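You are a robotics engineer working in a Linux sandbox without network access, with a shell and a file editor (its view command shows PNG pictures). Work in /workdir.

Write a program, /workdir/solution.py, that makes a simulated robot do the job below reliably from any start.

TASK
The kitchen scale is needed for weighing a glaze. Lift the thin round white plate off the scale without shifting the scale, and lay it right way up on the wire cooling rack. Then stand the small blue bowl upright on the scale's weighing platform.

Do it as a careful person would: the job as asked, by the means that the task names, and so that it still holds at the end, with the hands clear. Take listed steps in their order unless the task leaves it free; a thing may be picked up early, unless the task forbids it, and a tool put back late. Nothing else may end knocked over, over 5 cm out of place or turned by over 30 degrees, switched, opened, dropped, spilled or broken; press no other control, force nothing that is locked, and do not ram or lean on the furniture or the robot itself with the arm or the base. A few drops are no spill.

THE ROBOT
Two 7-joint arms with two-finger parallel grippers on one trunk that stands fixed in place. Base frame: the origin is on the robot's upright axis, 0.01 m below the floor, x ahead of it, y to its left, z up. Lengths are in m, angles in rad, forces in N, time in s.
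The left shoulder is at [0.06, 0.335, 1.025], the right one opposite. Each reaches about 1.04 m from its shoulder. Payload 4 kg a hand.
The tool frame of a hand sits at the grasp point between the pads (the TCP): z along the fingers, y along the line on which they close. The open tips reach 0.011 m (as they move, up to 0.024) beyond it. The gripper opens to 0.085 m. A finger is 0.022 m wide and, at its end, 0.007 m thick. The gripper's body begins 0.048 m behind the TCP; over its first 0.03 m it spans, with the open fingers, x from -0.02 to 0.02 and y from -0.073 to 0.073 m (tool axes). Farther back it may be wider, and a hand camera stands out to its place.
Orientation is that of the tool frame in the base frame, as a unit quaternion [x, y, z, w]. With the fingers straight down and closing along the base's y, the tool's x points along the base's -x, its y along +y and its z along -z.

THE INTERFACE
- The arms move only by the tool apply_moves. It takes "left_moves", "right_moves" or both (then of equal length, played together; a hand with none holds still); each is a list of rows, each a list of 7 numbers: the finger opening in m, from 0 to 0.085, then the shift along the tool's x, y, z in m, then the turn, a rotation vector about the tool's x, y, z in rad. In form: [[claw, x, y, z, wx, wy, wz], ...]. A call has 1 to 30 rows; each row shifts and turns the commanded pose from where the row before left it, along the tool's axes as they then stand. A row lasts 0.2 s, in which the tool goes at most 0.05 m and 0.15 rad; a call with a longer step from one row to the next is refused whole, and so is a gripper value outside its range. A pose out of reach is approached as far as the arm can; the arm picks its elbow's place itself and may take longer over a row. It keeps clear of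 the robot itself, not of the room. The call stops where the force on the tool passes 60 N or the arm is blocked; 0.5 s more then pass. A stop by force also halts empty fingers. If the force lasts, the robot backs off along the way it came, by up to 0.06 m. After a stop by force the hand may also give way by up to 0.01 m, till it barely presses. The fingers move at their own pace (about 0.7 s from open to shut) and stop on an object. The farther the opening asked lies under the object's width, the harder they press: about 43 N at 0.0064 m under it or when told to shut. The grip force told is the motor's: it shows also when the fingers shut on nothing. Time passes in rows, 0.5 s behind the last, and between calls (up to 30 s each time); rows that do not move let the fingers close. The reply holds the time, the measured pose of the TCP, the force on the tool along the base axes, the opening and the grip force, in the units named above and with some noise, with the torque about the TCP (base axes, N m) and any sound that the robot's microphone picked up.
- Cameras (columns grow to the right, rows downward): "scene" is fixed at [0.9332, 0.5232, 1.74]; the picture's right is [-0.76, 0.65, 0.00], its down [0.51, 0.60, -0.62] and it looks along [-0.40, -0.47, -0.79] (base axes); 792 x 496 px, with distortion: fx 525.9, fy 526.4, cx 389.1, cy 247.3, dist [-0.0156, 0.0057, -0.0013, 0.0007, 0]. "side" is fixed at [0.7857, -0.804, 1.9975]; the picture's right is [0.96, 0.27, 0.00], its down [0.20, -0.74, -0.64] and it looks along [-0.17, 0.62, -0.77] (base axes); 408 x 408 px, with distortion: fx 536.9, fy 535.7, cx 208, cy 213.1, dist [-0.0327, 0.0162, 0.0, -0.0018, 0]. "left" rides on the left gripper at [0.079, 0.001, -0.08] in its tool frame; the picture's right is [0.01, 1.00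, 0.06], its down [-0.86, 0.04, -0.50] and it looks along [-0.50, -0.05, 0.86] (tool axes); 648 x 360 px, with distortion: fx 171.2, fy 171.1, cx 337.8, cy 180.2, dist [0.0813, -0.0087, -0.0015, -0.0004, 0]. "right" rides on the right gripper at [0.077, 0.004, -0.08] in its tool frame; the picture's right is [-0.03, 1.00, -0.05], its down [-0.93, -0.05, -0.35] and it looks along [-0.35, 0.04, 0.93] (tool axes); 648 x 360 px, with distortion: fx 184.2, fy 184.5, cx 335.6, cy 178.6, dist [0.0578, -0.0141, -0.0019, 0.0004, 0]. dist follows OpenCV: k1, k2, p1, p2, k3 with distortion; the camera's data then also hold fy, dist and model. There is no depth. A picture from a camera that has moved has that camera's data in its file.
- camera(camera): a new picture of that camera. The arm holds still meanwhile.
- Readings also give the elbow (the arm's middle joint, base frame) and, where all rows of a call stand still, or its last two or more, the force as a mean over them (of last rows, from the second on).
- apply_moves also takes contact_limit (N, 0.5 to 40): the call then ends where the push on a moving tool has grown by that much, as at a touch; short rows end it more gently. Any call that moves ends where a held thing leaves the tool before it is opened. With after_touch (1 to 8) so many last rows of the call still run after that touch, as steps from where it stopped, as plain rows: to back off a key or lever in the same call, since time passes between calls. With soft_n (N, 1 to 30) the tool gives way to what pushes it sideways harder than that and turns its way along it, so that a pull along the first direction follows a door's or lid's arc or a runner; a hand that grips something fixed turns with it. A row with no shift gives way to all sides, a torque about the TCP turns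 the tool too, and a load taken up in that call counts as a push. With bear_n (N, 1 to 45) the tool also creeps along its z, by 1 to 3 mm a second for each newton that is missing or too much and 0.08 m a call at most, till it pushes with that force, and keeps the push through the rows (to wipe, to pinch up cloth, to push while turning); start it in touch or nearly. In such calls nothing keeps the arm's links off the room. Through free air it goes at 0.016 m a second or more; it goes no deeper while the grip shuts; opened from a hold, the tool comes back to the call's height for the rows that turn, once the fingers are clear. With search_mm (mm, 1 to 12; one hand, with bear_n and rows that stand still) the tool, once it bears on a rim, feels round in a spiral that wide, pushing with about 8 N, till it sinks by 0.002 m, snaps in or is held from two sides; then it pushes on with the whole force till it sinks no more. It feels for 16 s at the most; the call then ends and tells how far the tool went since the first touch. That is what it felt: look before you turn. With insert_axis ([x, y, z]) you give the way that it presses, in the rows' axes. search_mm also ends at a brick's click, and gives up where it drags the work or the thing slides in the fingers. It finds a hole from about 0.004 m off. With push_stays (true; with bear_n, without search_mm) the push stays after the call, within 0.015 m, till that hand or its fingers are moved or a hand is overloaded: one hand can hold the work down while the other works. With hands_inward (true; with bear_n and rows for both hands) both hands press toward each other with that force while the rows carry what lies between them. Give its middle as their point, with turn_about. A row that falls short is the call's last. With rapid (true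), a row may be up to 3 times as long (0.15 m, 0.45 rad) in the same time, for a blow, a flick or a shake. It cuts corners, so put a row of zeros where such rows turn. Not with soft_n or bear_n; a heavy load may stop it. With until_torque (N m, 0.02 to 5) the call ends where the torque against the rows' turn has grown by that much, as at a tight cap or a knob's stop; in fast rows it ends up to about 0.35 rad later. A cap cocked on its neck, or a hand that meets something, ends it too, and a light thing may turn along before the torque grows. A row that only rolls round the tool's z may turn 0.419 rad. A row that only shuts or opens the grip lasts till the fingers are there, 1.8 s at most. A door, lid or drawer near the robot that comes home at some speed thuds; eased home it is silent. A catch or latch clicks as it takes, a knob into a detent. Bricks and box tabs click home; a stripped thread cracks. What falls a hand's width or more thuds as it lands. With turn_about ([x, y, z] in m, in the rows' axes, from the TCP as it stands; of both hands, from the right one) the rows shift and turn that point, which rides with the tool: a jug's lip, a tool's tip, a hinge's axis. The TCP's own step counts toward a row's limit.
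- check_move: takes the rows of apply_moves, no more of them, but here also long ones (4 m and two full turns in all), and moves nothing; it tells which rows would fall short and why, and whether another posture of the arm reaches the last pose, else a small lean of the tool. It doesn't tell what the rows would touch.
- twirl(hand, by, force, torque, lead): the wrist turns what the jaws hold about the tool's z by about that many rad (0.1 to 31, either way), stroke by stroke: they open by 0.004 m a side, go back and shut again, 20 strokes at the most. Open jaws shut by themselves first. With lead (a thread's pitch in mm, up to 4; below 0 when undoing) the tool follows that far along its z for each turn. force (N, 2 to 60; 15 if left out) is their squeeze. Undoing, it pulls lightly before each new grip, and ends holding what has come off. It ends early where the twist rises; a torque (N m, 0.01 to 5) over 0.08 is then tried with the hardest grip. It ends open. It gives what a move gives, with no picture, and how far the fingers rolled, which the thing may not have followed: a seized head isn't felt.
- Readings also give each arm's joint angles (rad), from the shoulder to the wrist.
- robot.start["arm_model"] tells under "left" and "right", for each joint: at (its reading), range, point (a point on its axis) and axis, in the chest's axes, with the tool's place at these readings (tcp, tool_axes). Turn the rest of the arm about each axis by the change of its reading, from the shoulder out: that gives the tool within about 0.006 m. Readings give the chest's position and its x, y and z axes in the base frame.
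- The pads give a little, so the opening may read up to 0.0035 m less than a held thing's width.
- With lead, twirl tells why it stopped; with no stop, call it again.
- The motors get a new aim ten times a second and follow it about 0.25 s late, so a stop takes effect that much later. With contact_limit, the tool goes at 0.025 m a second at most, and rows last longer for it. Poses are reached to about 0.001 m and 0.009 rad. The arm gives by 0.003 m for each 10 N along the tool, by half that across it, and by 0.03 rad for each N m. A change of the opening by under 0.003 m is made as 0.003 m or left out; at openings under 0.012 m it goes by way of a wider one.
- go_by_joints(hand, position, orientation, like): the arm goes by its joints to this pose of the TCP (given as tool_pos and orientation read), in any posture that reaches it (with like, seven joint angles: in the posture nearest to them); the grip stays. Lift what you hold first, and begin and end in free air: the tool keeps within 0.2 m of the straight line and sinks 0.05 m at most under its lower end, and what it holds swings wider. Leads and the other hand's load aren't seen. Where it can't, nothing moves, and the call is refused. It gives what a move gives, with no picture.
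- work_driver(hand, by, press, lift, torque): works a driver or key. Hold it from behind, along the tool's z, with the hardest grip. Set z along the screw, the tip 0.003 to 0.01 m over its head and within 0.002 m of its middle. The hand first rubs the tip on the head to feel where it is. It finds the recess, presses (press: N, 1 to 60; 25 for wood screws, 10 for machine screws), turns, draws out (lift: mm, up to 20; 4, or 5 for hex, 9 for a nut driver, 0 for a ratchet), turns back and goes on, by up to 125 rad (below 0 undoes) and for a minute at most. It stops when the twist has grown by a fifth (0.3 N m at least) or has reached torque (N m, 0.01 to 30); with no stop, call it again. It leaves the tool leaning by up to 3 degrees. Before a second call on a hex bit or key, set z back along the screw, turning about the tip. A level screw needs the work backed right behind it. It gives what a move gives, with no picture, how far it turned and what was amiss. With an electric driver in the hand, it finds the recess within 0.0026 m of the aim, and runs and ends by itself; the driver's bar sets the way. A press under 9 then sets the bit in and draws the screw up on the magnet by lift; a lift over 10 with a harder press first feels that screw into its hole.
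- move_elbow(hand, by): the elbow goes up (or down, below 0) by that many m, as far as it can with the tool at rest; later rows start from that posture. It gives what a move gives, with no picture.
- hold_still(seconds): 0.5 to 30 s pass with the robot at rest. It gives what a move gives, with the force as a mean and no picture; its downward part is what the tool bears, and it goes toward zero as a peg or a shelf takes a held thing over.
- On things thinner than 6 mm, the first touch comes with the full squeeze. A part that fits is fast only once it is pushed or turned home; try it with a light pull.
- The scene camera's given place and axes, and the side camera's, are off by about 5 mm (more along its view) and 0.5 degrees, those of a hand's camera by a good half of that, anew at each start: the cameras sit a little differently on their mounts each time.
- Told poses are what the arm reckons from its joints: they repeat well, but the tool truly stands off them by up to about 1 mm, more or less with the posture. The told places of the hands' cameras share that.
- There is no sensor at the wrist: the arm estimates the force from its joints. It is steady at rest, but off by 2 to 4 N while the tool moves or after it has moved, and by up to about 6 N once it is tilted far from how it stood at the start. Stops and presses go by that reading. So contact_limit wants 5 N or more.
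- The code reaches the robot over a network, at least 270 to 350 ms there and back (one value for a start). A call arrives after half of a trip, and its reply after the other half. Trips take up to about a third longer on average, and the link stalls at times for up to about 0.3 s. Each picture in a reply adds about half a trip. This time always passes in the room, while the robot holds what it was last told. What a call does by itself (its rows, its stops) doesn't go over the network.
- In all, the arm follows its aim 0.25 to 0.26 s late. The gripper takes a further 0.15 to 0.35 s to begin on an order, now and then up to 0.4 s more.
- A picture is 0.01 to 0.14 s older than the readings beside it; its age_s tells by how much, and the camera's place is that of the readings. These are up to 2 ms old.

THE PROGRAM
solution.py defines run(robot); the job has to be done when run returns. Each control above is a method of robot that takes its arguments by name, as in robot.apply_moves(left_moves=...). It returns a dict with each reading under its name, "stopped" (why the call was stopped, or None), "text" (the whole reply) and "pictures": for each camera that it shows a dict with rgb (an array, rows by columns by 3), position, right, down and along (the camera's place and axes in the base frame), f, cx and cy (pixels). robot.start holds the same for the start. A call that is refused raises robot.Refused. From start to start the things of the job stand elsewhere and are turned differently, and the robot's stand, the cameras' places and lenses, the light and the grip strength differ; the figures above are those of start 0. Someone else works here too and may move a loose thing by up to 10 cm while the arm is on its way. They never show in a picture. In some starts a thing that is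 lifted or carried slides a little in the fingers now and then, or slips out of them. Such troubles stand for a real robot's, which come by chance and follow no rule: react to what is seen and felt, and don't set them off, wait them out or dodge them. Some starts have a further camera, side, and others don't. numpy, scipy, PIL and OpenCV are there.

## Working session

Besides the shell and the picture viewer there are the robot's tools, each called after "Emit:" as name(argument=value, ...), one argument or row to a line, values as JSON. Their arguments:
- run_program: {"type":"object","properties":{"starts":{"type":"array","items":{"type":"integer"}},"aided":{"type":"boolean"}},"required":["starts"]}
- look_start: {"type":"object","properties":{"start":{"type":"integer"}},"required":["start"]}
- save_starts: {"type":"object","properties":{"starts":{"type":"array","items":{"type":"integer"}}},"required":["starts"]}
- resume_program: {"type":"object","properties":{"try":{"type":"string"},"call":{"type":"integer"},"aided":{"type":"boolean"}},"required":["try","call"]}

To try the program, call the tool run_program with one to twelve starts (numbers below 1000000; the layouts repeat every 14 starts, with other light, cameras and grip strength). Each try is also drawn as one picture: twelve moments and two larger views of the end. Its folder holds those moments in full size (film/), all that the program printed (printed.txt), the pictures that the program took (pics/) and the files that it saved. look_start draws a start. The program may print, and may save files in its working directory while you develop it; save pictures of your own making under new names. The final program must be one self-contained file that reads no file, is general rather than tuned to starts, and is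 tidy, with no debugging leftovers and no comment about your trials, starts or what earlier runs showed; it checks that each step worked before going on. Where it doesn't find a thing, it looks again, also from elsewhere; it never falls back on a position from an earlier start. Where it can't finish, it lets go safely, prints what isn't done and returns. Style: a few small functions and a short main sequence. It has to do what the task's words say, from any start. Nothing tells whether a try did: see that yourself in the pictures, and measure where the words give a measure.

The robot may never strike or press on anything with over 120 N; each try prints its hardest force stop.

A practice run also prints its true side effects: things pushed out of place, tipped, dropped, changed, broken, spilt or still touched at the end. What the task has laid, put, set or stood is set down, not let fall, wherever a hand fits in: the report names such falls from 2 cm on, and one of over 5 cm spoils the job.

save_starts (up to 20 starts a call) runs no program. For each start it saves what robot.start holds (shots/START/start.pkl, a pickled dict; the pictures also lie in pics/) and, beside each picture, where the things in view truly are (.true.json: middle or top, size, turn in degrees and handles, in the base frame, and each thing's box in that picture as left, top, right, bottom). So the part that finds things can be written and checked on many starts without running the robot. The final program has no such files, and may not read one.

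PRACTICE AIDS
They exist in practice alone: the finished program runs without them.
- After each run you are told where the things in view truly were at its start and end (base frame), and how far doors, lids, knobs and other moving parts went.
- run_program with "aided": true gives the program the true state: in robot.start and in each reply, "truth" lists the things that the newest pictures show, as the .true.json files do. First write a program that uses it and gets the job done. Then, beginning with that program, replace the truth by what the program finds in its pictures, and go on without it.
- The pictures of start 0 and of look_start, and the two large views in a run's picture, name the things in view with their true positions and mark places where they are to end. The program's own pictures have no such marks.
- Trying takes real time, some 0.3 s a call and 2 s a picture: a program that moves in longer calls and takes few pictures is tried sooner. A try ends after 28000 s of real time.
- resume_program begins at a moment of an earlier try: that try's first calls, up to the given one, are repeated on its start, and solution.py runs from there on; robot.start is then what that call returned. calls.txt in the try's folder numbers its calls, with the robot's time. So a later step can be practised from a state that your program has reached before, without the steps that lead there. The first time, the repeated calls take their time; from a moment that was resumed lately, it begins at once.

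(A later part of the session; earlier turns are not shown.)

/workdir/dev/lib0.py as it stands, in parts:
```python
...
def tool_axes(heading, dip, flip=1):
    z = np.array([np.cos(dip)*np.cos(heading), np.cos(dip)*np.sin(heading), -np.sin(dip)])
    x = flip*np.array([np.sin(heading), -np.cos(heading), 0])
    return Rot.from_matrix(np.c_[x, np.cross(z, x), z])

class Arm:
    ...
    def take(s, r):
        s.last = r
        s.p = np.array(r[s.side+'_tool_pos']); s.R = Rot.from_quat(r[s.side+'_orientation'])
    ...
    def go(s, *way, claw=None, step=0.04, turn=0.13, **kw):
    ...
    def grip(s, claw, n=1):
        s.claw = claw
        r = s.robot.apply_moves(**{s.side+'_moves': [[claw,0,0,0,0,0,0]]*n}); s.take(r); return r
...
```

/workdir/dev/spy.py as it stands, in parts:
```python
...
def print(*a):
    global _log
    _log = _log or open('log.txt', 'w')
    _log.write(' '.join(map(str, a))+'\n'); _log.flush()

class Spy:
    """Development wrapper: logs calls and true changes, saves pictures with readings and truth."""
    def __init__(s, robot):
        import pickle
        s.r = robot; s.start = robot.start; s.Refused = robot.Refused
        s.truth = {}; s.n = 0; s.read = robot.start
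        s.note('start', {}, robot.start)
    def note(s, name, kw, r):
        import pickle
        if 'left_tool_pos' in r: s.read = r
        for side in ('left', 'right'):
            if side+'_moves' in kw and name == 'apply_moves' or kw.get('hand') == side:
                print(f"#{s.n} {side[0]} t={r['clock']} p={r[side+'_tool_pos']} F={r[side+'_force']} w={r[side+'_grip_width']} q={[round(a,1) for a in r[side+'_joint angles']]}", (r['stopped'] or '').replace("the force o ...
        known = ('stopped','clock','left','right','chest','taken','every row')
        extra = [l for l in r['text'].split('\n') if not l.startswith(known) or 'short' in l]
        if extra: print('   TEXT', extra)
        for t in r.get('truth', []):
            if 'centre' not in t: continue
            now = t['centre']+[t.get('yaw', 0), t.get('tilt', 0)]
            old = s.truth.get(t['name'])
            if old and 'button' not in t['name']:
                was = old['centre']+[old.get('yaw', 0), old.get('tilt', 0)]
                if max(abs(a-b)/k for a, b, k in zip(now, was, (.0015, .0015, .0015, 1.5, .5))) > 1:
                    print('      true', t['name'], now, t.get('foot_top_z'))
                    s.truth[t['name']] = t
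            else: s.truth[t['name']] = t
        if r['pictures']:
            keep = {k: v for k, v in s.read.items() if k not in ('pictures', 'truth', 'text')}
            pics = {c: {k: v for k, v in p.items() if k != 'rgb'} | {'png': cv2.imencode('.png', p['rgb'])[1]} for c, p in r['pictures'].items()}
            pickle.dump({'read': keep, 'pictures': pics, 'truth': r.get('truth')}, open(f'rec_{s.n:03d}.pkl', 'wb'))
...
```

Emit:
run_program(
  starts=[2,3,4,5,6,7,8,9,10,11,12,13],
  aided=true,
)

```text
start 2: the program ran to its end; ended at 75 s after 48 calls; force stops 0; side effects: none; picture: runs/005_start2/film.png
truly, at the start (base frame, m): side plate middle [0.68, 0.015, 0.93], turned -175.0 degrees; cooling rack top [0.739, -0.25, 0.921], turned -163.0 degrees; small bowl middle [0.636, 0.375, 0.939], turned 102.0 degrees; kitchen scale pan top [0.68, 0.015, 0.92], turned -175.0 degrees; kitchen scale tare button middle [0.615, 0.113, 0.921], slid to -0.0 (shut 0.0, open 0.002); kitchen scale middle [0.678, 0.033, 0.911], turned -175.0 degrees; cooling rack middle [0.739, -0.25, 0.912], turned -163.0 degrees; whisk middle [0.761, 0.301, 0.929], turned -124.0 degrees
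truly, at the end (base frame, m): side plate middle [0.742, -0.251, 0.931], turned 153.0 degrees; cooling rack top [0.739, -0.251, 0.921], turned -163.0 degrees; small bowl middle [0.679, 0.017, 0.957], turned 73.0 degrees; kitchen scale pan top [0.68, 0.015, 0.92], turned -175.0 degrees; kitchen scale tare button middle [0.615, 0.113, 0.921], slid to -0.0 (shut 0.0, open 0.002); cooling rack middle [0.739, -0.251, 0.912], turned -163.0 degrees; kitchen scale middle [0.678, 0.033, 0.911], turned -175.0 degrees; whisk middle [0.766, 0.295, 0.929], turned -120.0 degrees; measuring jug middle [0.904, 0.264, 0.975], turned -87.0 degrees; linen cloth middle [0.935, -0.467, 0.903], its own corners [[1.085, -0.274, 0.904], [0.782, -0.287, 0.903], [0.791, -0.65, 0.903], [1.094, -0.638, 0.904]], 100% lying open
truly, parts that move: kitchen scale tare button slides from 0 (shut) to 2 (open) mm: -0 at the start, -0 to -0 on the way, -0 at the end

start 3: the program ran to its end; ended at 72 s after 48 calls; force stops 0; side effects: none; picture: runs/005_start3/film.png
truly, at the start (base frame, m): side plate middle [0.763, 0.055, 0.938], turned 171.0 degrees; cooling rack top [0.755, -0.289, 0.928], turned 154.0 degrees; small bowl middle [0.583, 0.303, 0.946], turned 169.0 degrees; kitchen scale pan top [0.763, 0.055, 0.928], turned 171.0 degrees; kitchen scale tare button middle [0.725, 0.166, 0.929], slid to -0.0 (shut 0.0, open 0.002); cooling rack middle [0.755, -0.29, 0.919], turned 154.0 degrees; kitchen scale middle [0.766, 0.072, 0.919], turned 171.0 degrees
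truly, at the end (base frame, m): side plate middle [0.757, -0.293, 0.938], turned 150.0 degrees; cooling rack top [0.756, -0.29, 0.928], turned 154.0 degrees; small bowl middle [0.761, 0.052, 0.964], turned 147.0 degrees; kitchen scale pan top [0.763, 0.055, 0.928], turned 171.0 degrees; kitchen scale tare button middle [0.725, 0.166, 0.929], slid to -0.0 (shut 0.0, open 0.002); cooling rack middle [0.756, -0.29, 0.919], turned 154.0 degrees; kitchen scale middle [0.766, 0.072, 0.919], turned 171.0 degrees; sponge middle [1.053, -0.175, 0.926]; measuring jug middle [1.022, 0.29, 0.982], turned -85.0 degrees; linen cloth middle [0.961, -0.481, 0.91], its own corners [[1.133, -0.308, 0.911], [0.831, -0.284, 0.91], [0.797, -0.646, 0.91], [1.099, -0.67, 0.911]], 100% lying open; lid middle [1.104, 0.029, 1.034], turned -125.0 degrees
truly, parts that move: kitchen scale tare button slides from 0 (shut) to 2 (open) mm: -0 at the start, -0 to -0 on the way, -0 at the end

start 4: the program ran to its end; ended at 75 s after 48 calls; force stops 0; side effects: none; picture: runs/005_start4/film.png
truly, at the start (base frame, m): side plate middle [0.684, 0.082, 0.923], turned -170.0 degrees; cooling rack top [0.732, -0.216, 0.914], turned -2.0 degrees; small bowl middle [0.531, 0.475, 0.932], turned 16.0 degrees; kitchen scale pan top [0.684, 0.082, 0.913], turned -170.0 degrees; kitchen scale tare button middle [0.611, 0.174, 0.914], slid to -0.0 (shut 0.0, open 0.002); cooling rack middle [0.732, -0.216, 0.905], turned -2.0 degrees; kitchen scale middle [0.681, 0.1, 0.904], turned -170.0 degrees
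truly, at the end (base frame, m): side plate middle [0.734, -0.218, 0.924], turned 151.0 degrees; cooling rack top [0.732, -0.216, 0.914], turned -2.0 degrees; small bowl middle [0.684, 0.082, 0.95], turned -25.0 degrees; kitchen scale pan top [0.684, 0.082, 0.913], turned -170.0 degrees; kitchen scale tare button middle [0.611, 0.174, 0.914], slid to -0.0 (shut 0.0, open 0.002); cooling rack middle [0.732, -0.216, 0.905], turned -2.0 degrees; kitchen scale middle [0.681, 0.1, 0.904], turned -170.0 degrees; whisk middle [0.756, 0.419, 0.922], turned -68.0 degrees; lid middle [1.007, 0.137, 1.019], turned -72.0 degrees; measuring jug middle [0.902, 0.366, 0.968], turned -64.0 degrees; flour jar middle [1.007, 0.137, 0.959], turned -72.0 degrees
truly, parts that move: kitchen scale tare button slides from 0 (shut) to 2 (open) mm: -0 at the start, -0 to -0 on the way, -0 at the end

start 5: the program ran to its end; ended at 74 s after 48 calls; force stops 0; side effects: none; picture: runs/005_start5/film.png
truly, at the start (base frame, m): side plate middle [0.649, -0.013, 0.933], turned -177.0 degrees; cooling rack top [0.635, -0.333, 0.923], turned -15.0 degrees; small bowl middle [0.511, 0.435, 0.941], turned -129.0 degrees; kitchen scale pan top [0.649, -0.013, 0.923], turned -177.0 degrees; kitchen scale tare button middle [0.588, 0.088, 0.924], slid to -0.0 (shut 0.0, open 0.002); kitchen scale middle [0.648, 0.005, 0.914], turned -177.0 degrees; cooling rack middle [0.635, -0.333, 0.914], turned -15.0 degrees
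truly, at the end (base frame, m): side plate middle [0.638, -0.335, 0.933], turned 150.0 degrees; cooling rack top [0.635, -0.333, 0.923], turned -15.0 degrees; small bowl middle [0.65, -0.011, 0.959], turned -169.0 degrees; kitchen scale pan top [0.649, -0.013, 0.923], turned -177.0 degrees; kitchen scale tare button middle [0.588, 0.088, 0.924], slid to -0.0 (shut 0.0, open 0.002); cooling rack middle [0.635, -0.333, 0.914], turned -15.0 degrees; kitchen scale middle [0.648, 0.005, 0.914], turned -177.0 degrees; whisk middle [0.748, 0.268, 0.931], turned -143.0 degrees; measuring jug middle [0.89, 0.222, 0.977], turned -148.0 degrees; lid middle [1.001, -0.021, 1.029], turned -74.0 degrees
truly, parts that move: kitchen scale tare button slides from 0 (shut) to 2 (open) mm: -0 at the start, -0 to -0 on the way, -0 at the end

start 6: the program ran to its end; ended at 80 s after 48 calls; force stops 0; side effects: none; picture: runs/005_start6/film.png
truly, at the start (base frame, m): side plate middle [0.632, 0.067, 0.923], turned -160.0 degrees; cooling rack top [0.722, -0.246, 0.914], turned -7.0 degrees; small bowl middle [0.456, 0.459, 0.932], turned 103.0 degrees; kitchen scale pan top [0.632, 0.067, 0.913], turned -160.0 degrees; kitchen scale tare button middle [0.545, 0.145, 0.914], slid to -0.0 (shut 0.0, open 0.002); kitchen scale middle [0.626, 0.084, 0.904], turned -160.0 degrees; cooling rack middle [0.722, -0.246, 0.905], turned -7.0 degrees
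truly, at the end (base frame, m): side plate middle [0.721, -0.248, 0.924], turned 151.0 degrees; cooling rack top [0.721, -0.245, 0.914], turned -7.0 degrees; small bowl middle [0.63, 0.067, 0.95], turned 59.0 degrees; kitchen scale pan top [0.632, 0.067, 0.913], turned -160.0 degrees; kitchen scale tare button middle [0.545, 0.145, 0.914], slid to -0.0 (shut 0.0, open 0.002); kitchen scale middle [0.626, 0.084, 0.904], turned -160.0 degrees; cooling rack middle [0.721, -0.245, 0.905], turned -7.0 degrees; whisk middle [0.721, 0.37, 0.922], turned -82.0 degrees; measuring jug middle [0.859, 0.344, 0.968], turned -61.0 degrees
truly, parts that move: kitchen scale tare button slides from 0 (shut) to 2 (open) mm: -0 at the start, -0 to -0 on the way, -0 at the end

start 7: the program ran to its end; ended at 77 s after 48 calls; force stops 0; side effects: none; picture: runs/005_start7/film.png
truly, at the start (base frame, m): side plate middle [0.686, -0.017, 0.921], turned 176.0 degrees; cooling rack top [0.79, -0.317, 0.911], turned -171.0 degrees; small bowl middle [0.697, 0.356, 0.93], turned -60.0 degrees; kitchen scale pan top [0.686, -0.017, 0.911], turned 176.0 degrees; kitchen scale tare button middle [0.638, 0.09, 0.912], slid to -0.0 (shut 0.0, open 0.002)
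truly, at the end (base frame, m): side plate middle [0.791, -0.32, 0.922], turned 150.0 degrees; cooling rack top [0.79, -0.318, 0.912], turned -171.0 degrees; small bowl middle [0.684, -0.017, 0.948], turned -92.0 degrees; kitchen scale pan top [0.686, -0.017, 0.911], turned 176.0 degrees; kitchen scale tare button middle [0.638, 0.09, 0.912], slid to -0.0 (shut 0.0, open 0.002); kitchen scale middle [0.687, 0.001, 0.902], turned 176.0 degrees; cooling rack middle [0.79, -0.318, 0.903], turned -171.0 degrees; whisk middle [0.798, 0.287, 0.92], turned -104.0 degrees
truly, parts that move: kitchen scale tare button slides from 0 (shut) to 2 (open) mm: -0 at the start, -0 to -0 on the way, -0 at the end

start 8: the program ran to its end; ended at 74 s after 48 calls; force stops 0; side effects: none; picture: runs/005_start8/film.png
truly, at the start (base frame, m): side plate middle [0.696, -0.014, 0.918], turned 170.0 degrees; cooling rack top [0.746, -0.328, 0.908], turned 2.0 degrees; small bowl middle [0.696, 0.305, 0.927], turned -142.0 degrees; kitchen scale pan top [0.696, -0.014, 0.908], turned 170.0 degrees; kitchen scale tare button middle [0.661, 0.098, 0.909], slid to -0.0 (shut 0.0, open 0.002); kitchen scale middle [0.7, 0.004, 0.899], turned 170.0 degrees
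truly, at the end (base frame, m): side plate middle [0.752, -0.328, 0.918], turned 145.0 degrees; cooling rack top [0.747, -0.328, 0.908], turned 2.0 degrees; small bowl middle [0.698, -0.012, 0.945], turned -165.0 degrees; kitchen scale pan top [0.696, -0.014, 0.908], turned 170.0 degrees; kitchen scale tare button middle [0.661, 0.098, 0.909], slid to -0.0 (shut 0.0, open 0.002); kitchen scale middle [0.7, 0.004, 0.899], turned 170.0 degrees; cooling rack middle [0.747, -0.328, 0.899], turned 2.0 degrees; whisk middle [0.828, 0.265, 0.917], turned -130.0 degrees; measuring jug middle [0.948, 0.238, 0.963], turned -87.0 degrees; sponge middle [1.034, -0.252, 0.906]
truly, parts that move: kitchen scale tare button slides from 0 (shut) to 2 (open) mm: -0 at the start, -0 to -0 on the way, -0 at the end

start 9: the program ran to its end; ended at 82 s after 52 calls; force stops 0; side effects: none; picture: runs/005_start9/film.png
truly, at the start (base frame, m): side plate middle [0.649, -0.132, 0.932], turned 166.0 degrees; cooling rack top [0.585, -0.357, 0.922], turned 173.0 degrees; small bowl middle [0.679, 0.297, 0.941], turned -115.0 degrees; kitchen scale pan top [0.649, -0.132, 0.922], turned 166.0 degrees; kitchen scale tare button middle [0.622, -0.017, 0.923], slid to -0.0 (shut 0.0, open 0.002); kitchen scale middle [0.654, -0.114, 0.913], turned 166.0 degrees; cooling rack middle [0.585, -0.357, 0.913], turned 173.0 degrees
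truly, at the end (base frame, m): side plate middle [0.592, -0.361, 0.932], turned 150.0 degrees; cooling rack top [0.585, -0.357, 0.922], turned 173.0 degrees; small bowl middle [0.649, -0.13, 0.959], turned -155.0 degrees; kitchen scale pan top [0.649, -0.132, 0.922], turned 166.0 degrees; cooling rack middle [0.585, -0.357, 0.913], turned 173.0 degrees; kitchen scale tare button middle [0.622, -0.017, 0.923], slid to -0.0 (shut 0.0, open 0.002); kitchen scale middle [0.654, -0.114, 0.913], turned 166.0 degrees; measuring jug middle [0.885, 0.042, 0.977], turned -60.0 degrees; whisk middle [0.793, 0.16, 0.931], turned -119.0 degrees; sponge middle [0.982, -0.374, 0.922]; lid middle [1.006, -0.237, 1.028], turned -98.0 degrees; linen cloth middle [0.817, -0.68, 0.905], its own corners [[0.998, -0.515, 0.906], [0.697, -0.476, 0.905], [0.644, -0.835, 0.905], [0.945, -0.875, 0.906]], 100% lying open; flour jar middle [1.006, -0.237, 0.968], turned -98.0 degrees
truly, parts that move: kitchen scale tare button slides from 0 (shut) to 2 (open) mm: -0 at the start, -0 to -0 on the way, -0 at the end

start 10: the program ran to its end; ended at 70 s after 48 calls; force stops 0; side effects: none; picture: runs/005_start10/film.png
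truly, at the start (base frame, m): side plate middle [0.789, -0.024, 0.919], turned 175.0 degrees; cooling rack top [0.744, -0.316, 0.909], turned -178.0 degrees; small bowl middle [0.66, 0.28, 0.928], turned 104.0 degrees; kitchen scale pan top [0.789, -0.024, 0.909], turned 175.0 degrees; kitchen scale tare button middle [0.744, 0.085, 0.91], slid to -0.0 (shut 0.0, open 0.002); cooling rack middle [0.744, -0.316, 0.9], turned -178.0 degrees
truly, at the end (base frame, m): side plate middle [0.747, -0.319, 0.919], turned 150.0 degrees; cooling rack top [0.744, -0.316, 0.909], turned -178.0 degrees; small bowl middle [0.792, -0.023, 0.946], turned 81.0 degrees; kitchen scale pan top [0.789, -0.024, 0.909], turned 175.0 degrees; kitchen scale tare button middle [0.744, 0.085, 0.91], slid to -0.0 (shut 0.0, open 0.002); cooling rack middle [0.744, -0.316, 0.9], turned -178.0 degrees; kitchen scale middle [0.791, -0.006, 0.9], turned 175.0 degrees; whisk middle [0.887, 0.262, 0.918], turned -80.0 degrees; measuring jug middle [1.016, 0.293, 0.964], turned -120.0 degrees
truly, parts that move: kitchen scale tare button slides from 0 (shut) to 2 (open) mm: -0 at the start, -0 to -0 on the way, -0 at the end

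start 11: the program ran to its end; ended at 73 s after 48 calls; force stops 0; side effects: none; picture: runs/005_start11/film.png
truly, at the start (base frame, m): side plate middle [0.696, -0.056, 0.92], turned 174.0 degrees; cooling rack top [0.635, -0.282, 0.91], turned 173.0 degrees; small bowl middle [0.644, 0.159, 0.928], turned -180.0 degrees; kitchen scale pan top [0.696, -0.056, 0.91], turned 174.0 degrees; kitchen scale tare button middle [0.653, 0.054, 0.911], slid to -0.0 (shut 0.0, open 0.002); cooling rack middle [0.635, -0.282, 0.901], turned 173.0 degrees; kitchen scale middle [0.698, -0.038, 0.901], turned 174.0 degrees
truly, at the end (base frame, m): side plate middle [0.636, -0.283, 0.92], turned 150.0 degrees; cooling rack top [0.635, -0.282, 0.91], turned 173.0 degrees; small bowl middle [0.694, -0.057, 0.946], turned 164.0 degrees; kitchen scale pan top [0.696, -0.056, 0.91], turned 174.0 degrees; cooling rack middle [0.635, -0.282, 0.901], turned 173.0 degrees; kitchen scale tare button middle [0.653, 0.054, 0.911], slid to -0.0 (shut 0.0, open 0.002); kitchen scale middle [0.698, -0.038, 0.901], turned 174.0 degrees; whisk middle [0.827, 0.24, 0.918], turned -82.0 degrees; lid middle [1.004, -0.119, 1.016], turned -60.0 degrees; flour jar middle [1.004, -0.119, 0.956], turned -60.0 degrees; measuring jug middle [0.973, 0.167, 0.964], turned -101.0 degrees; linen cloth middle [0.866, -0.605, 0.892], its own corners [[1.047, -0.441, 0.893], [0.747, -0.401, 0.893], [0.694, -0.76, 0.893], [0.994, -0.8, 0.894]], 100% lying open; sponge middle [1.042, -0.346, 0.909]
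truly, parts that move: kitchen scale tare button slides from 0 (shut) to 2 (open) mm: -0 at the start, -0 to -0 on the way, -0 at the end

start 12: the program ran to its end; ended at 75 s after 48 calls; force stops 0; side effects: none; picture: runs/005_start12/film.png
truly, at the start (base frame, m): side plate middle [0.685, 0.088, 0.931], turned -160.0 degrees; cooling rack top [0.743, -0.262, 0.921], turned -2.0 degrees; small bowl middle [0.518, 0.341, 0.94], turned 22.0 degrees; kitchen scale pan top [0.685, 0.088, 0.921], turned -160.0 degrees; kitchen scale tare button middle [0.598, 0.167, 0.922], slid to -0.0 (shut 0.0, open 0.002); kitchen scale middle [0.679, 0.105, 0.912], turned -160.0 degrees
truly, at the end (base frame, m): side plate middle [0.75, -0.248, 0.931], turned 162.0 degrees; cooling rack top [0.741, -0.262, 0.921], turned -3.0 degrees; small bowl middle [0.683, 0.086, 0.958], turned -4.0 degrees; kitchen scale pan top [0.685, 0.088, 0.921], turned -160.0 degrees; kitchen scale tare button middle [0.598, 0.167, 0.922], slid to -0.0 (shut 0.0, open 0.002); kitchen scale middle [0.679, 0.105, 0.912], turned -160.0 degrees; cooling rack middle [0.741, -0.262, 0.912], turned -3.0 degrees; whisk middle [0.817, 0.387, 0.93], turned -92.0 degrees; measuring jug middle [0.929, 0.365, 0.975], turned -81.0 degrees
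truly, parts that move: kitchen scale tare button slides from 0 (shut) to 2 (open) mm: -0 at the start, -0 to -0 on the way, -0 at the end

start 13: the program ran to its end; ended at 77 s after 48 calls; force stops 0; side effects: none; picture: runs/005_start13/film.png
truly, at the start (base frame, m): side plate middle [0.699, -0.008, 0.931], turned -171.0 degrees; cooling rack top [0.693, -0.325, 0.922], turned -156.0 degrees; small bowl middle [0.556, 0.316, 0.94], turned 39.0 degrees; kitchen scale pan top [0.699, -0.008, 0.921], turned -171.0 degrees; kitchen scale tare button middle [0.629, 0.086, 0.922], slid to -0.0 (shut 0.0, open 0.002); kitchen scale middle [0.696, 0.009, 0.912], turned -171.0 degrees; whisk middle [0.778, 0.279, 0.93], turned -128.0 degrees
truly, at the end (base frame, m): side plate middle [0.694, -0.328, 0.932], turned 150.0 degrees; cooling rack top [0.693, -0.325, 0.922], turned -156.0 degrees; small bowl middle [0.698, -0.005, 0.958], turned 17.0 degrees; kitchen scale pan top [0.699, -0.008, 0.921], turned -171.0 degrees; kitchen scale tare button middle [0.629, 0.086, 0.922], slid to -0.0 (shut 0.0, open 0.002); cooling rack middle [0.693, -0.325, 0.913], turned -156.0 degrees; kitchen scale middle [0.696, 0.009, 0.912], turned -171.0 degrees; whisk middle [0.778, 0.279, 0.93], turned -128.0 degrees; measuring jug middle [0.915, 0.225, 0.976], turned -41.0 degrees
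truly, parts that move: kitchen scale tare button slides from 0 (shut) to 2 (open) mm: -0 at the start, -0 to -0 on the way, -0 at the end
```

```bash
cd /workdir; grep -E "TEXT|MOVED|LOST|whisk" runs/005_*/log.txt | cut -c1-260; for i in 9 12; do echo == $i; cut -c1-150 runs/005_start$i/log.txt | head -32; done; echo; grep -h "plate" runs/005_start{2,8}/log.txt
```

```text
runs/005_start10/log.txt:   TEXT ['left hand out of reach, approached as far as the arm can: row 7 (row 7: joint 4 at its end (1 is at the shoulder); short by 0.018 m and 0.0 rad)']
runs/005_start2/log.txt:      true whisk [0.766, 0.295, 0.929, -120.0, 0] [0.902, 0.956]
runs/005_start9/log.txt:MOVED
== 9
#1 r t=3.5 p=[0.5051, -0.3368, 1.2126] F=[0.0, 1.2, 1.0] w=0.0853 q=[0.6, 0.2, 0.8, 1.2, -0.2, 1.5, 1.7] 
#3 l t=7.9 p=[0.5227, -0.1006, 1.0624] F=[1.1, 1.0, 1.2] w=0.0219 q=[1.7, 0.6, 1.0, 1.8, 0.7, 0.2, 0.2] 
#5 l t=11.9 p=[0.5181, -0.0994, 0.9716] F=[0.1, 2.1, 1.8] w=0.0219 q=[1.3, 0.6, 0.4, 1.9, 1.7, 0.5, -0.8] 
#7 l t=15.4 p=[0.552, -0.1076, 0.9487] F=[0.1, 1.3, -0.3] w=0.0219 q=[1.3, 0.7, 0.4, 1.9, 1.8, 0.5, -0.9] 
#8 l t=17.3 p=[0.5516, -0.1074, 0.9486] F=[0.0, 1.0, 0.2] w=0.0049 q=[1.3, 0.7, 0.4, 1.9, 1.8, 0.5, -0.9] 
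      true side plate [0.651, -0.132, 0.934, 166.0, 1] [0.921, 0.946]
#9 l t=19.1 p=[0.552, -0.1071, 0.9783] F=[1.2, -0.4, -1.9] w=0.0051 q=[1.3, 0.6, 0.4, 1.9, 1.9, 0.5, -1.0] 
      true side plate [0.651, -0.132, 0.957, 165.0, 6] [0.937, 0.978]
#11 l t=22.8 p=[0.498, -0.3072, 0.9781] F=[1.0, 0.1, -3.0] w=0.0051 q=[1.4, 0.8, 0.3, 1.5, 1.6, 0.4, -0.6] 
      true side plate [0.591, -0.359, 0.946, 151.0, 11] [0.917, 0.974]
      true side plate [0.59, -0.358, 0.943, 151.0, 13] [0.911, 0.975]
      true side plate [0.59, -0.358, 0.943, 151.0, 12] [0.911, 0.974]
#16 l t=26.4 p=[0.4987, -0.3062, 0.9774] F=[0.8, 2.7, -1.5] w=0.0041 q=[1.2, 0.8, 0.1, 1.4, 1.3, 0.5, -0.1] 
      true side plate [0.59, -0.358, 0.942, 150.0, 11] [0.912, 0.972]
#17 l t=31.4 p=[0.4984, -0.3075, 0.9502] F=[1.4, 1.5, 3.3] w=0.0035 q=[1.3, 0.8, 0.2, 1.4, 1.3, 0.4, -0.2] stopped in row 20 (left hand): TOUCH
      true side plate [0.592, -0.361, 0.932, 150.0, 0] [0.922, 0.942]
   SHORT [ 2.54037844e-06 -5.00000000e-04  1.32000000e-02]
#18 l t=33.0 p=[0.4984, -0.3071, 0.949] F=[-0.9, 1.7, 0.3] w=0.0159 q=[1.3, 0.8, 0.2, 1.4, 1.3, 0.4, -0.2] 
#19 l t=35.1 p=[0.4633, -0.2871, 0.9646] F=[2.1, 2.0, 0.2] w=0.0159 q=[1.3, 0.7, 0.2, 1.5, 1.4, 0.4, -0.3] 
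#20 l t=36.6 p=[0.4639, -0.2862, 1.0841] F=[2.2, 0.6, 0.9] w=0.0159 q=[1.2, 0.6, -0.0, 1.4, 1.0, 0.6, 0.2] 
#25 l t=44.1 p=[0.5885, 0.3019, 1.1259] F=[0.3, 0.3, 0.1] w=0.0348 q=[-0.0, 0.3, -0.1, 1.2, 0.0, 1.3, 1.6] 
#27 r t=46.5 p=[0.6038, -0.3643, 1.1131] F=[0.9, 1.1, 0.2] w=0.0853 q=[-0.0, 0.6, 0.6, 1.1, -0.8, 1.7, 2.1] 
#31 l t=50.4 p=[0.6037, 0.3022, 1.0378] F=[1.3, 0.7, 0.5] w=0.0348 q=[0.0, 0.4, -0.0, 1.4, 0.0, 1.1, 1.6] 
      true small bowl [0.696, 0.39, 0.941, -113.0, 0] [0.904, 0.977]
MOVED
#33 l t=53.1 p=[0.6068, 0.3824, 1.1265] F=[-0.1, 0.3, -0.2] w=0.0348 q=[-0.1, 0.4, 0.0, 1.2, -0.0, 1.3, 1.6] 
#35 l t=55.1 p=[0.6205, 0.3836, 1.0387] F=[-0.5, 0.3, 1.1] w=0.0348 q=[-0.1, 0.4, -0.0, 1.4, -0.0, 1.1, 1.6] 
#37 l t=59.1 p=[0.635, 0.3846, 0.9742] F=[-0.4, -0.5, 0.9] w=0.0348 q=[-0.1, 0.5, -0.0, 1.4, 0.0, 0.9, 1.6] 
#38 l t=61.0 p=[0.6354, 0.3848, 0.975] F=[1.2, 0.7, 1.5] w=0.0067 q=[-0.1, 0.5, -0.0, 1.4, 0.0, 0.9, 1.6] 
#39 l t=62.9 p=[0.6352, 0.3847, 1.0186] F=[0.2, -0.2, -2.3] w=0.0067 q=[-0.1, 0.5, -0.0, 1.3, 0.0, 1.1, 1.6] 
      true small bowl [0.695, 0.391, 0.978, -111.0, 1] [0.94, 1.017]
#41 l t=69.1 p=[0.6009, -0.0934, 1.0186] F=[-0.8, 2.0, -0.7] w=0.0067 q=[0.6, 0.8, -0.2, 0.8, 0.2, 1.3, 1.5] 
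== 12
#1 r t=3.5 p=[0.6209, -0.2805, 1.2108] F=[-0.4, -0.9, 2.2] w=0.0851 q=[0.2, 0.5, 0.2, 0.8, -0.1, 1.7, 1.5] 
#3 l t=8.4 p=[0.563, 0.0431, 1.0614] F=[-0.3, -0.1, 0.4] w=0.0216 q=[1.1, 0.5, 0.2, 1.7, 1.1, 1.0, -0.4] 
#5 l t=10.4 p=[0.558, 0.0423, 0.9702] F=[1.3, -0.2, 2.6] w=0.0216 q=[1.2, 0.6, 0.3, 1.8, 1.2, 0.9, -0.6] 
#7 l t=13.9 p=[0.5906, 0.0545, 0.948] F=[0.5, -0.5, -0.3] w=0.0216 q=[1.1, 0.7, 0.3, 1.8, 1.3, 0.8, -0.7] 
#8 l t=15.7 p=[0.5907, 0.0539, 0.9481] F=[0.5, 0.2, 0.3] w=0.0048 q=[1.1, 0.7, 0.3, 1.8, 1.3, 0.8, -0.7] 
      true side plate [0.687, 0.089, 0.932, -160.0, 2] [0.92, 0.945]
#9 l t=17.3 p=[0.5905, 0.0531, 0.9785] F=[1.4, -0.2, -3.9] w=0.0048 q=[1.1, 0.7, 0.3, 1.8, 1.3, 0.9, -0.7] 
      true side plate [0.688, 0.088, 0.961, -161.0, 4] [0.944, 0.978]
#11 l t=22.2 p=[0.6561, -0.2114, 0.975] F=[1.5, -0.5, -0.7] w=0.0045 q=[0.9, 0.8, 0.2, 1.5, 2.2, 0.2, -0.9] 
      true side plate [0.757, -0.246, 0.946, 164.0, 10] [0.911, 0.981]
#16 l t=26.3 p=[0.6577, -0.2109, 0.9757] F=[0.4, -0.4, 0.3] w=0.004 q=[1.2, 0.9, 0.7, 1.4, 1.9, -0.2, -0.9] 
      true side plate [0.756, -0.245, 0.942, 164.0, 13] [0.901, 0.982]
#17 l t=31.4 p=[0.6576, -0.2151, 0.946] F=[-1.3, 1.2, 7.8] w=0.004 q=[1.1, 0.9, 0.4, 1.4, 1.9, 0.0, -0.7] 
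      true side plate [0.759, -0.251, 0.936, 164.0, 6] [0.912, 0.96]
   SHORT [ 0.00120254 -0.0031      0.01      ]
#18 l t=34.0 p=[0.6584, -0.215, 0.9477] F=[0.1, -1.5, 1.2] w=0.016 q=[1.1, 0.8, 0.4, 1.4, 1.9, 0.0, -0.7] 
      true side plate [0.76, -0.251, 0.931, 164.0, 0] [0.921, 0.941]
#19 l t=36.8 p=[0.6213, -0.1938, 0.9524] F=[1.5, -0.1, 0.7] w=0.016 q=[1.0, 0.8, 0.2, 1.6, 2.0, 0.2, -0.7] 
      true side plate [0.75, -0.248, 0.931, 162.0, 0] [0.921, 0.942]
      true cooling rack [0.741, -0.262, 0.912, -3.0, 0] [0.903, 0.922]
   SHORT [-0.00245898  0.0012     -0.0113    ]
#20 l t=38.9 p=[0.621, -0.1943, 1.0728] F=[0.7, -1.0, 0.0] w=0.016 q=[1.4, 0.8, 1.1, 1.4, 2.0, -0.4, -1.1] 
#25 l t=44.9 p=[0.4282, 0.3408, 1.1251] F=[-0.4, -0.6, 0.2] w=0.0347 q=[1.7, 0.3, 2.1, 1.7, 2.8, -1.3, -1.1] 
#27 r t=47.4 p=[0.6285, -0.1445, 1.112] F=[1.7, -2.7, -1.1] w=0.0851 q=[0.1, 0.5, -0.0, 1.1, -0.5, 1.3, 1.5] 
#31 l t=50.3 p=[0.4428, 0.3403, 1.0367] F=[-0.1, 0.5, 1.7] w=0.0347 q=[1.4, 0.3, 1.8, 1.9, 2.7, -1.1, -1.0] 
#33 l t=54.1 p=[0.4571, 0.3408, 0.9729] F=[0.0, 0.6, 1.2] w=0.0347 q=[1.1, 0.4, 1.5, 2.0, 2.6, -0.9, -1.0] 
#34 l t=55.9 p=[0.4574, 0.3411, 0.9733] F=[0.2, 1.6, 1.2] w=0.0051 q=[1.1, 0.4, 1.5, 2.0, 2.6, -0.9, -1.0] 
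      true small bowl [0.517, 0.339, 0.94, 19.0, 0] [0.903, 0.976]
#35 l t=57.9 p=[0.4564, 0.3406, 1.0185] F=[-1.0, 0.3, -2.3] w=0.0051 q=[1.3, 0.3, 1.6, 1.9, 2.7, -1.0, -1.0] 
      true small bowl [0.516, 0.338, 0.984, 19.0, 1] [0.946, 1.022]
#37 l t=62.5 p=[0.6288, 0.1102, 1.0169] F=[-0.1, 0.7, -2.2] w=0.0051 q=[0.9, 0.7, 1.1, 1.3, 2.4, -1.3, -1.1] 
      true small bowl [0.683, 0.086, 0.982, -3.0, 1] [0.945, 1.02]

      true side plate [0.681, 0.015, 0.931, -175.0, 1] [0.919, 0.944]
      true side plate [0.681, 0.015, 0.958, -175.0, 4] [0.941, 0.975]
      true side plate [0.741, -0.252, 0.96, 152.0, 4] [0.943, 0.977]
      true side plate [0.742, -0.252, 0.96, 152.0, 3] [0.943, 0.976]
      true side plate [0.739, -0.249, 0.946, 152.0, 11] [0.917, 0.975]
      true side plate [0.743, -0.251, 0.931, 153.0, 0] [0.92, 0.941]
      true side plate [0.698, -0.014, 0.919, 170.0, 1] [0.907, 0.932]
      true side plate [0.699, -0.015, 0.948, 169.0, 3] [0.931, 0.964]
      true side plate [0.752, -0.327, 0.943, 145.0, 5] [0.921, 0.966]
      true side plate [0.75, -0.325, 0.933, 145.0, 11] [0.901, 0.965]
      true side plate [0.752, -0.328, 0.92, 145.0, 2] [0.906, 0.934]
      true side plate [0.752, -0.328, 0.918, 145.0, 0] [0.908, 0.928]
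```

```bash
cd /workdir; cat > dev/kin.py <<'EOF'
import pickle, numpy as np, json, sys
sys.path.insert(0,'dev')
from lib0 import *
from scipy.optimize import least_squares
S=pickle.load(open('shots/0/start.pkl','rb')); M=S['arm_model']; CH=np.array([0,0,1.025])
def fk(side,q):
    m=M[side]; R=Rot.identity(); t=np.zeros(3); pts=[]
    for i in range(7):
        p=np.array(m['point'][i]); r=Rot.from_rotvec(np.array(m['axis'][i])*(q[i]-m['at'][i]))
        pts.append(R.apply(p)+t+CH)
        t=R.apply(p-r.apply(p))+t; R=R*r
    return R.apply(m['tcp'])+t+CH, R*Rot.from_matrix(np.array(m['tool_axes']).T), np.array(pts)
def ik(side,p,Q,q0,q3=None):
    def f(q):
        a,B,_=fk(side,q)
        return np.r_[(a-p)*3,(B*Q.inv()).as_rotvec(),(q[2]-q3)*0.1 if q3 is not None else 0,0.002*(q-q0)]
    r=least_squares(f,q0); return r.x, np.linalg.norm(r.fun[:6])
def truth(i):
    T={}
    for c in ('scene','side','left','right'):
        try:
            for t in json.load(open(f'shots/{i}/pics/000_{c}.true.json'))['things']:
                T.setdefault(t['name'],{}).update(t)
        except FileNotFoundError: pass
    return T
if __name__=='__main__':
  np.set_printoptions(precision=2,suppress=True,linewidth=200)
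  for side,q3,q0,flip in (('left',-0.9,[0.2,0.7,-0.9,2.0,2.0,1.0,-0.5],1),('right',-0.9,[0.2,0.7,-0.9,2.0,2.0,1.0,-0.5],-1)):
    for i in (0,6,7,9,10,12):
        T=truth(i); c=np.array(T['side plate']['centre'])+[0,0,0.015]; h=np.radians((T['side plate']['yaw']+360)%360-180)
        u=np.array([np.cos(h),np.sin(h),0])
        q,e=ik(side,c-0.1*u,tool_axes(h,np.radians(27),flip),np.array(q0),q3)
        k=np.array(T['cooling rack']['top'])+[0,0,0.025]
        h2=np.radians(-22 if side=='left' else -35); u=np.array([np.cos(h2),np.sin(h2),0])
        q2,e2=ik(side,k-0.1*u,tool_axes(h2,np.radians(35),flip),q,q3)
        print(side,i,q,round(e,3),fk(side,q)[2][3],'|',q2,round(e2,3),fk(side,q2)[2][3])
EOF
python3 dev/kin.py; python3 -c "
import pickle,glob
for i in range(2,14):
    f=sorted(glob.glob(f'runs/005_start{i}/rec_*.pkl')); r=pickle.load(open(f[4],'rb'))['read']; print(i,r['left_gripper_force'],r['left_grip_width'],end=' | ')
"
```

```text
left 0 [ 0.09  0.73 -0.9   2.29  2.34  1.19 -0.87] 0.0 [0.34 0.31 1.34] | [ 0.53  0.95 -0.9   1.52  1.92  1.04 -0.26] 0.0 [0.36 0.16 1.28]
left 6 [ 0.51  0.95 -0.9   1.82  1.75  1.71 -0.91] 0.0 [0.36 0.17 1.27] | [ 0.48  1.02 -0.9   1.39  1.95  0.97 -0.16] 0.0 [0.38 0.17 1.25]
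left 7 [ 0.33  0.9  -0.9   1.97  2.12  1.37 -0.76] 0.0 [0.37 0.23 1.29] | [ 0.61  1.2  -0.9   0.91  1.82  0.9   0.19] 0.0 [0.38 0.11 1.18]
left 9 [ 0.46  0.91 -0.9   1.87  2.12  1.3  -0.66] 0.0 [0.36 0.19 1.29] | [ 0.83  1.07 -0.9   1.24  1.86  1.2  -0.2 ] 0.0 [0.31 0.07 1.23]
left 10 [ 0.21  1.   -0.9   1.72  2.21  1.19 -0.54] 0.0 [0.4  0.26 1.26] | [ 0.62  1.15 -0.9   1.07  1.88  0.97  0.04] 0.0 [0.38 0.11 1.2 ]
left 12 [ 0.4   0.94 -0.9   1.78  1.83  1.63 -0.81] 0.0 [0.37 0.21 1.28] | [ 0.5   1.05 -0.9   1.28  1.9   0.94 -0.06] 0.0 [0.38 0.16 1.24]
right 0 [ 0.61  1.   -0.9   1.59  1.82  1.67 -0.71] 0.0 [ 0.35 -0.13  1.26] | [ 0.16  0.79 -0.9   1.87  1.6   1.52 -0.82] 0.0 [ 0.35 -0.29  1.32]
right 6 [ 0.27  0.83 -0.9   2.16  2.32  1.23 -0.81] 0.0 [ 0.36 -0.26  1.31] | [ 0.12  0.89 -0.9   1.73  1.7   1.5  -0.71] 0.0 [ 0.38 -0.3   1.29]
right 7 [ 0.36  0.92 -0.9   1.92  2.01  1.47 -0.78] 0.0 [ 0.37 -0.22  1.28] | [-0.06  0.93 -0.9   1.65  1.81  1.38 -0.57] 0.0 [ 0.39 -0.36  1.28]
right 9 [ 0.3   0.82 -0.9   2.1   1.87  1.55 -0.96] 0.0 [ 0.35 -0.25  1.32] | [-0.02  0.59 -0.9   2.29  1.63  1.36 -1.04] 0.0 [ 0.29 -0.34  1.38]
right 10 [ 0.25  1.01 -0.9   1.67  2.11  1.33 -0.58] 0.0 [ 0.41 -0.25  1.25] | [-0.05  0.87 -0.9   1.8   1.78  1.4  -0.69] 0.0 [ 0.38 -0.35  1.3 ]
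right 12 [ 0.23  0.86 -0.9   2.    2.32  1.11 -0.67] 0.0 [ 0.37 -0.27  1.3 ] | [ 0.07  0.89 -0.9   1.69  1.72  1.47 -0.66] 0.0 [ 0.38 -0.31  1.29]
2 31.3 0.0048 | 3 31.8 0.0048 | 4 30.7 0.0048 | 5 23.5 0.0049 | 6 30.7 0.0047 | 7 39.3 0.0048 | 8 35.5 0.0048 | 9 20.5 0.0051 | 10 41.0 0.0048 | 11 22.5 0.0048 | 12 29.5 0.0048 | 13 26.9 0.0047 | 
```

```bash
cd /workdir; cat > dev/exp1.py <<'EOF'

UP=np.array([0,0,1.])
def wrap(a): return (a+np.pi)%(2*np.pi)-np.pi
def rim(robot,name):
    robot.camera(camera='right'); t=robot.now[name]; c=np.array(t['centre']); c[2]+=t['size'][2]/2; return c
def run(robot):
    robot=Spy(robot)
    L, R = Arm(robot,'left'), Arm(robot,'right')
    L.go(([0.5,0.33,1.2],tool_axes(0,np.radians(75),1)))
    for n,(dip,depth) in enumerate([(26,0.016),(26,0.020),(26,0.024),(24,0.028),(23,0.032)]):
        print('=====',dip,depth)
        c=rim(robot,'side plate')
        h=wrap(np.radians(robot.truth['kitchen scale']['yaw']+180))
        u=np.array([np.cos(h),np.sin(h),0]); v=np.cross(UP,u)
        Q=tool_axes(h,np.radians(dip),-1)
        if n==0:
            R.take(robot.go_by_joints(hand='right',position=list(c-0.13*u+0.12*UP),orientation=list(Q.as_quat()),like=[0.3,0.8,-0.9,1.9,2.0,1.3,-0.7]))
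            R.grip(0.022); rim(robot,'side plate')
        # lower pad 1 mm under the rim's lower edge
        tcp=c-0.1*u-0.004*UP+Q.apply([0,0.011-0.001,depth-0.0235])
        R.go((tcp-0.035*u+0.006*UP,Q),claw=0.022); rim(robot,'side plate')
        R.go((tcp-0.03*u,Q),(tcp,Q),contact_limit=6,step=0.004)
        R.go((R.p+Q.apply([0,-0.001,0]),None),claw=0.013)
        r=R.go((R.p+Q.apply([0,-0.005,0]),None))
        r=R.grip(0,2)
        p=R.p.copy()
        R.go((p+0.04*UP,None),step=0.006)
        R.go((p+0.04*UP-0.1*v,None),(p+0.04*UP,None),step=0.015)
        R.take(robot.hold_still(seconds=8))
        t=robot.now['side plate']; print('HELD',R.R.inv().apply(np.array(t['centre'])-R.p).round(4),t['tilt'],R.last['right_grip_width'],R.last['right_gripper_force'])
        robot.camera(camera='right')
        R.go((p-0.002*UP,None),step=0.004)
        R.go((R.p+Q.apply([0,0.004,0]),None),claw=0.014,step=0.001)
        R.go((R.p+Q.apply([0,0,-0.05]),None),step=0.008)
EOF
python3 - <<'EOF'
s=open('dev/spy.py').read()
s=s.replace("s.truth = {};","s.truth = {}; s.now = {};").replace("            now = t['centre']","            s.now[t['name']] = t\n            now = t['centre']")
open('dev/spy.py','w').write(s)
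EOF
cat dev/lib0.py dev/spy.py dev/exp1.py > solution.py
```

```text
(no output)
```

Emit:
run_program(
  starts=[9],
  aided=true,
)

```text
start 9: the program ran to its end; ended at 182 s after 74 calls; force stops 0; side effects: none; picture: runs/006_start9/film.png
truly, at the start (base frame, m): side plate middle [0.649, -0.132, 0.932], turned 166.0 degrees; cooling rack top [0.585, -0.357, 0.922], turned 173.0 degrees; small bowl middle [0.679, 0.297, 0.941], turned -115.0 degrees; kitchen scale pan top [0.649, -0.132, 0.922], turned 166.0 degrees; kitchen scale tare button middle [0.622, -0.017, 0.923], slid to -0.0 (shut 0.0, open 0.002); kitchen scale middle [0.654, -0.114, 0.913], turned 166.0 degrees; cooling rack middle [0.585, -0.357, 0.913], turned 173.0 degrees
truly, at the end (base frame, m): side plate middle [0.665, -0.12, 0.932], turned 175.0 degrees; cooling rack top [0.585, -0.357, 0.922], turned 173.0 degrees; small bowl middle [0.679, 0.297, 0.941], turned -115.0 degrees; kitchen scale pan top [0.655, -0.132, 0.922], turned 166.0 degrees; kitchen scale tare button middle [0.627, -0.018, 0.923], slid to -0.0 (shut 0.0, open 0.002); kitchen scale middle [0.659, -0.115, 0.913], turned 166.0 degrees; cooling rack middle [0.585, -0.357, 0.913], turned 173.0 degrees; measuring jug middle [0.885, 0.042, 0.977], turned -60.0 degrees; whisk middle [0.793, 0.16, 0.931], turned -119.0 degrees; bench dough scraper middle [0.843, 0.389, 0.907], turned -105.0 degrees
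truly, parts that move: kitchen scale tare button slides from 0 (shut) to 2 (open) mm: -0 at the start, -0 to -0 on the way, -0 at the end
```

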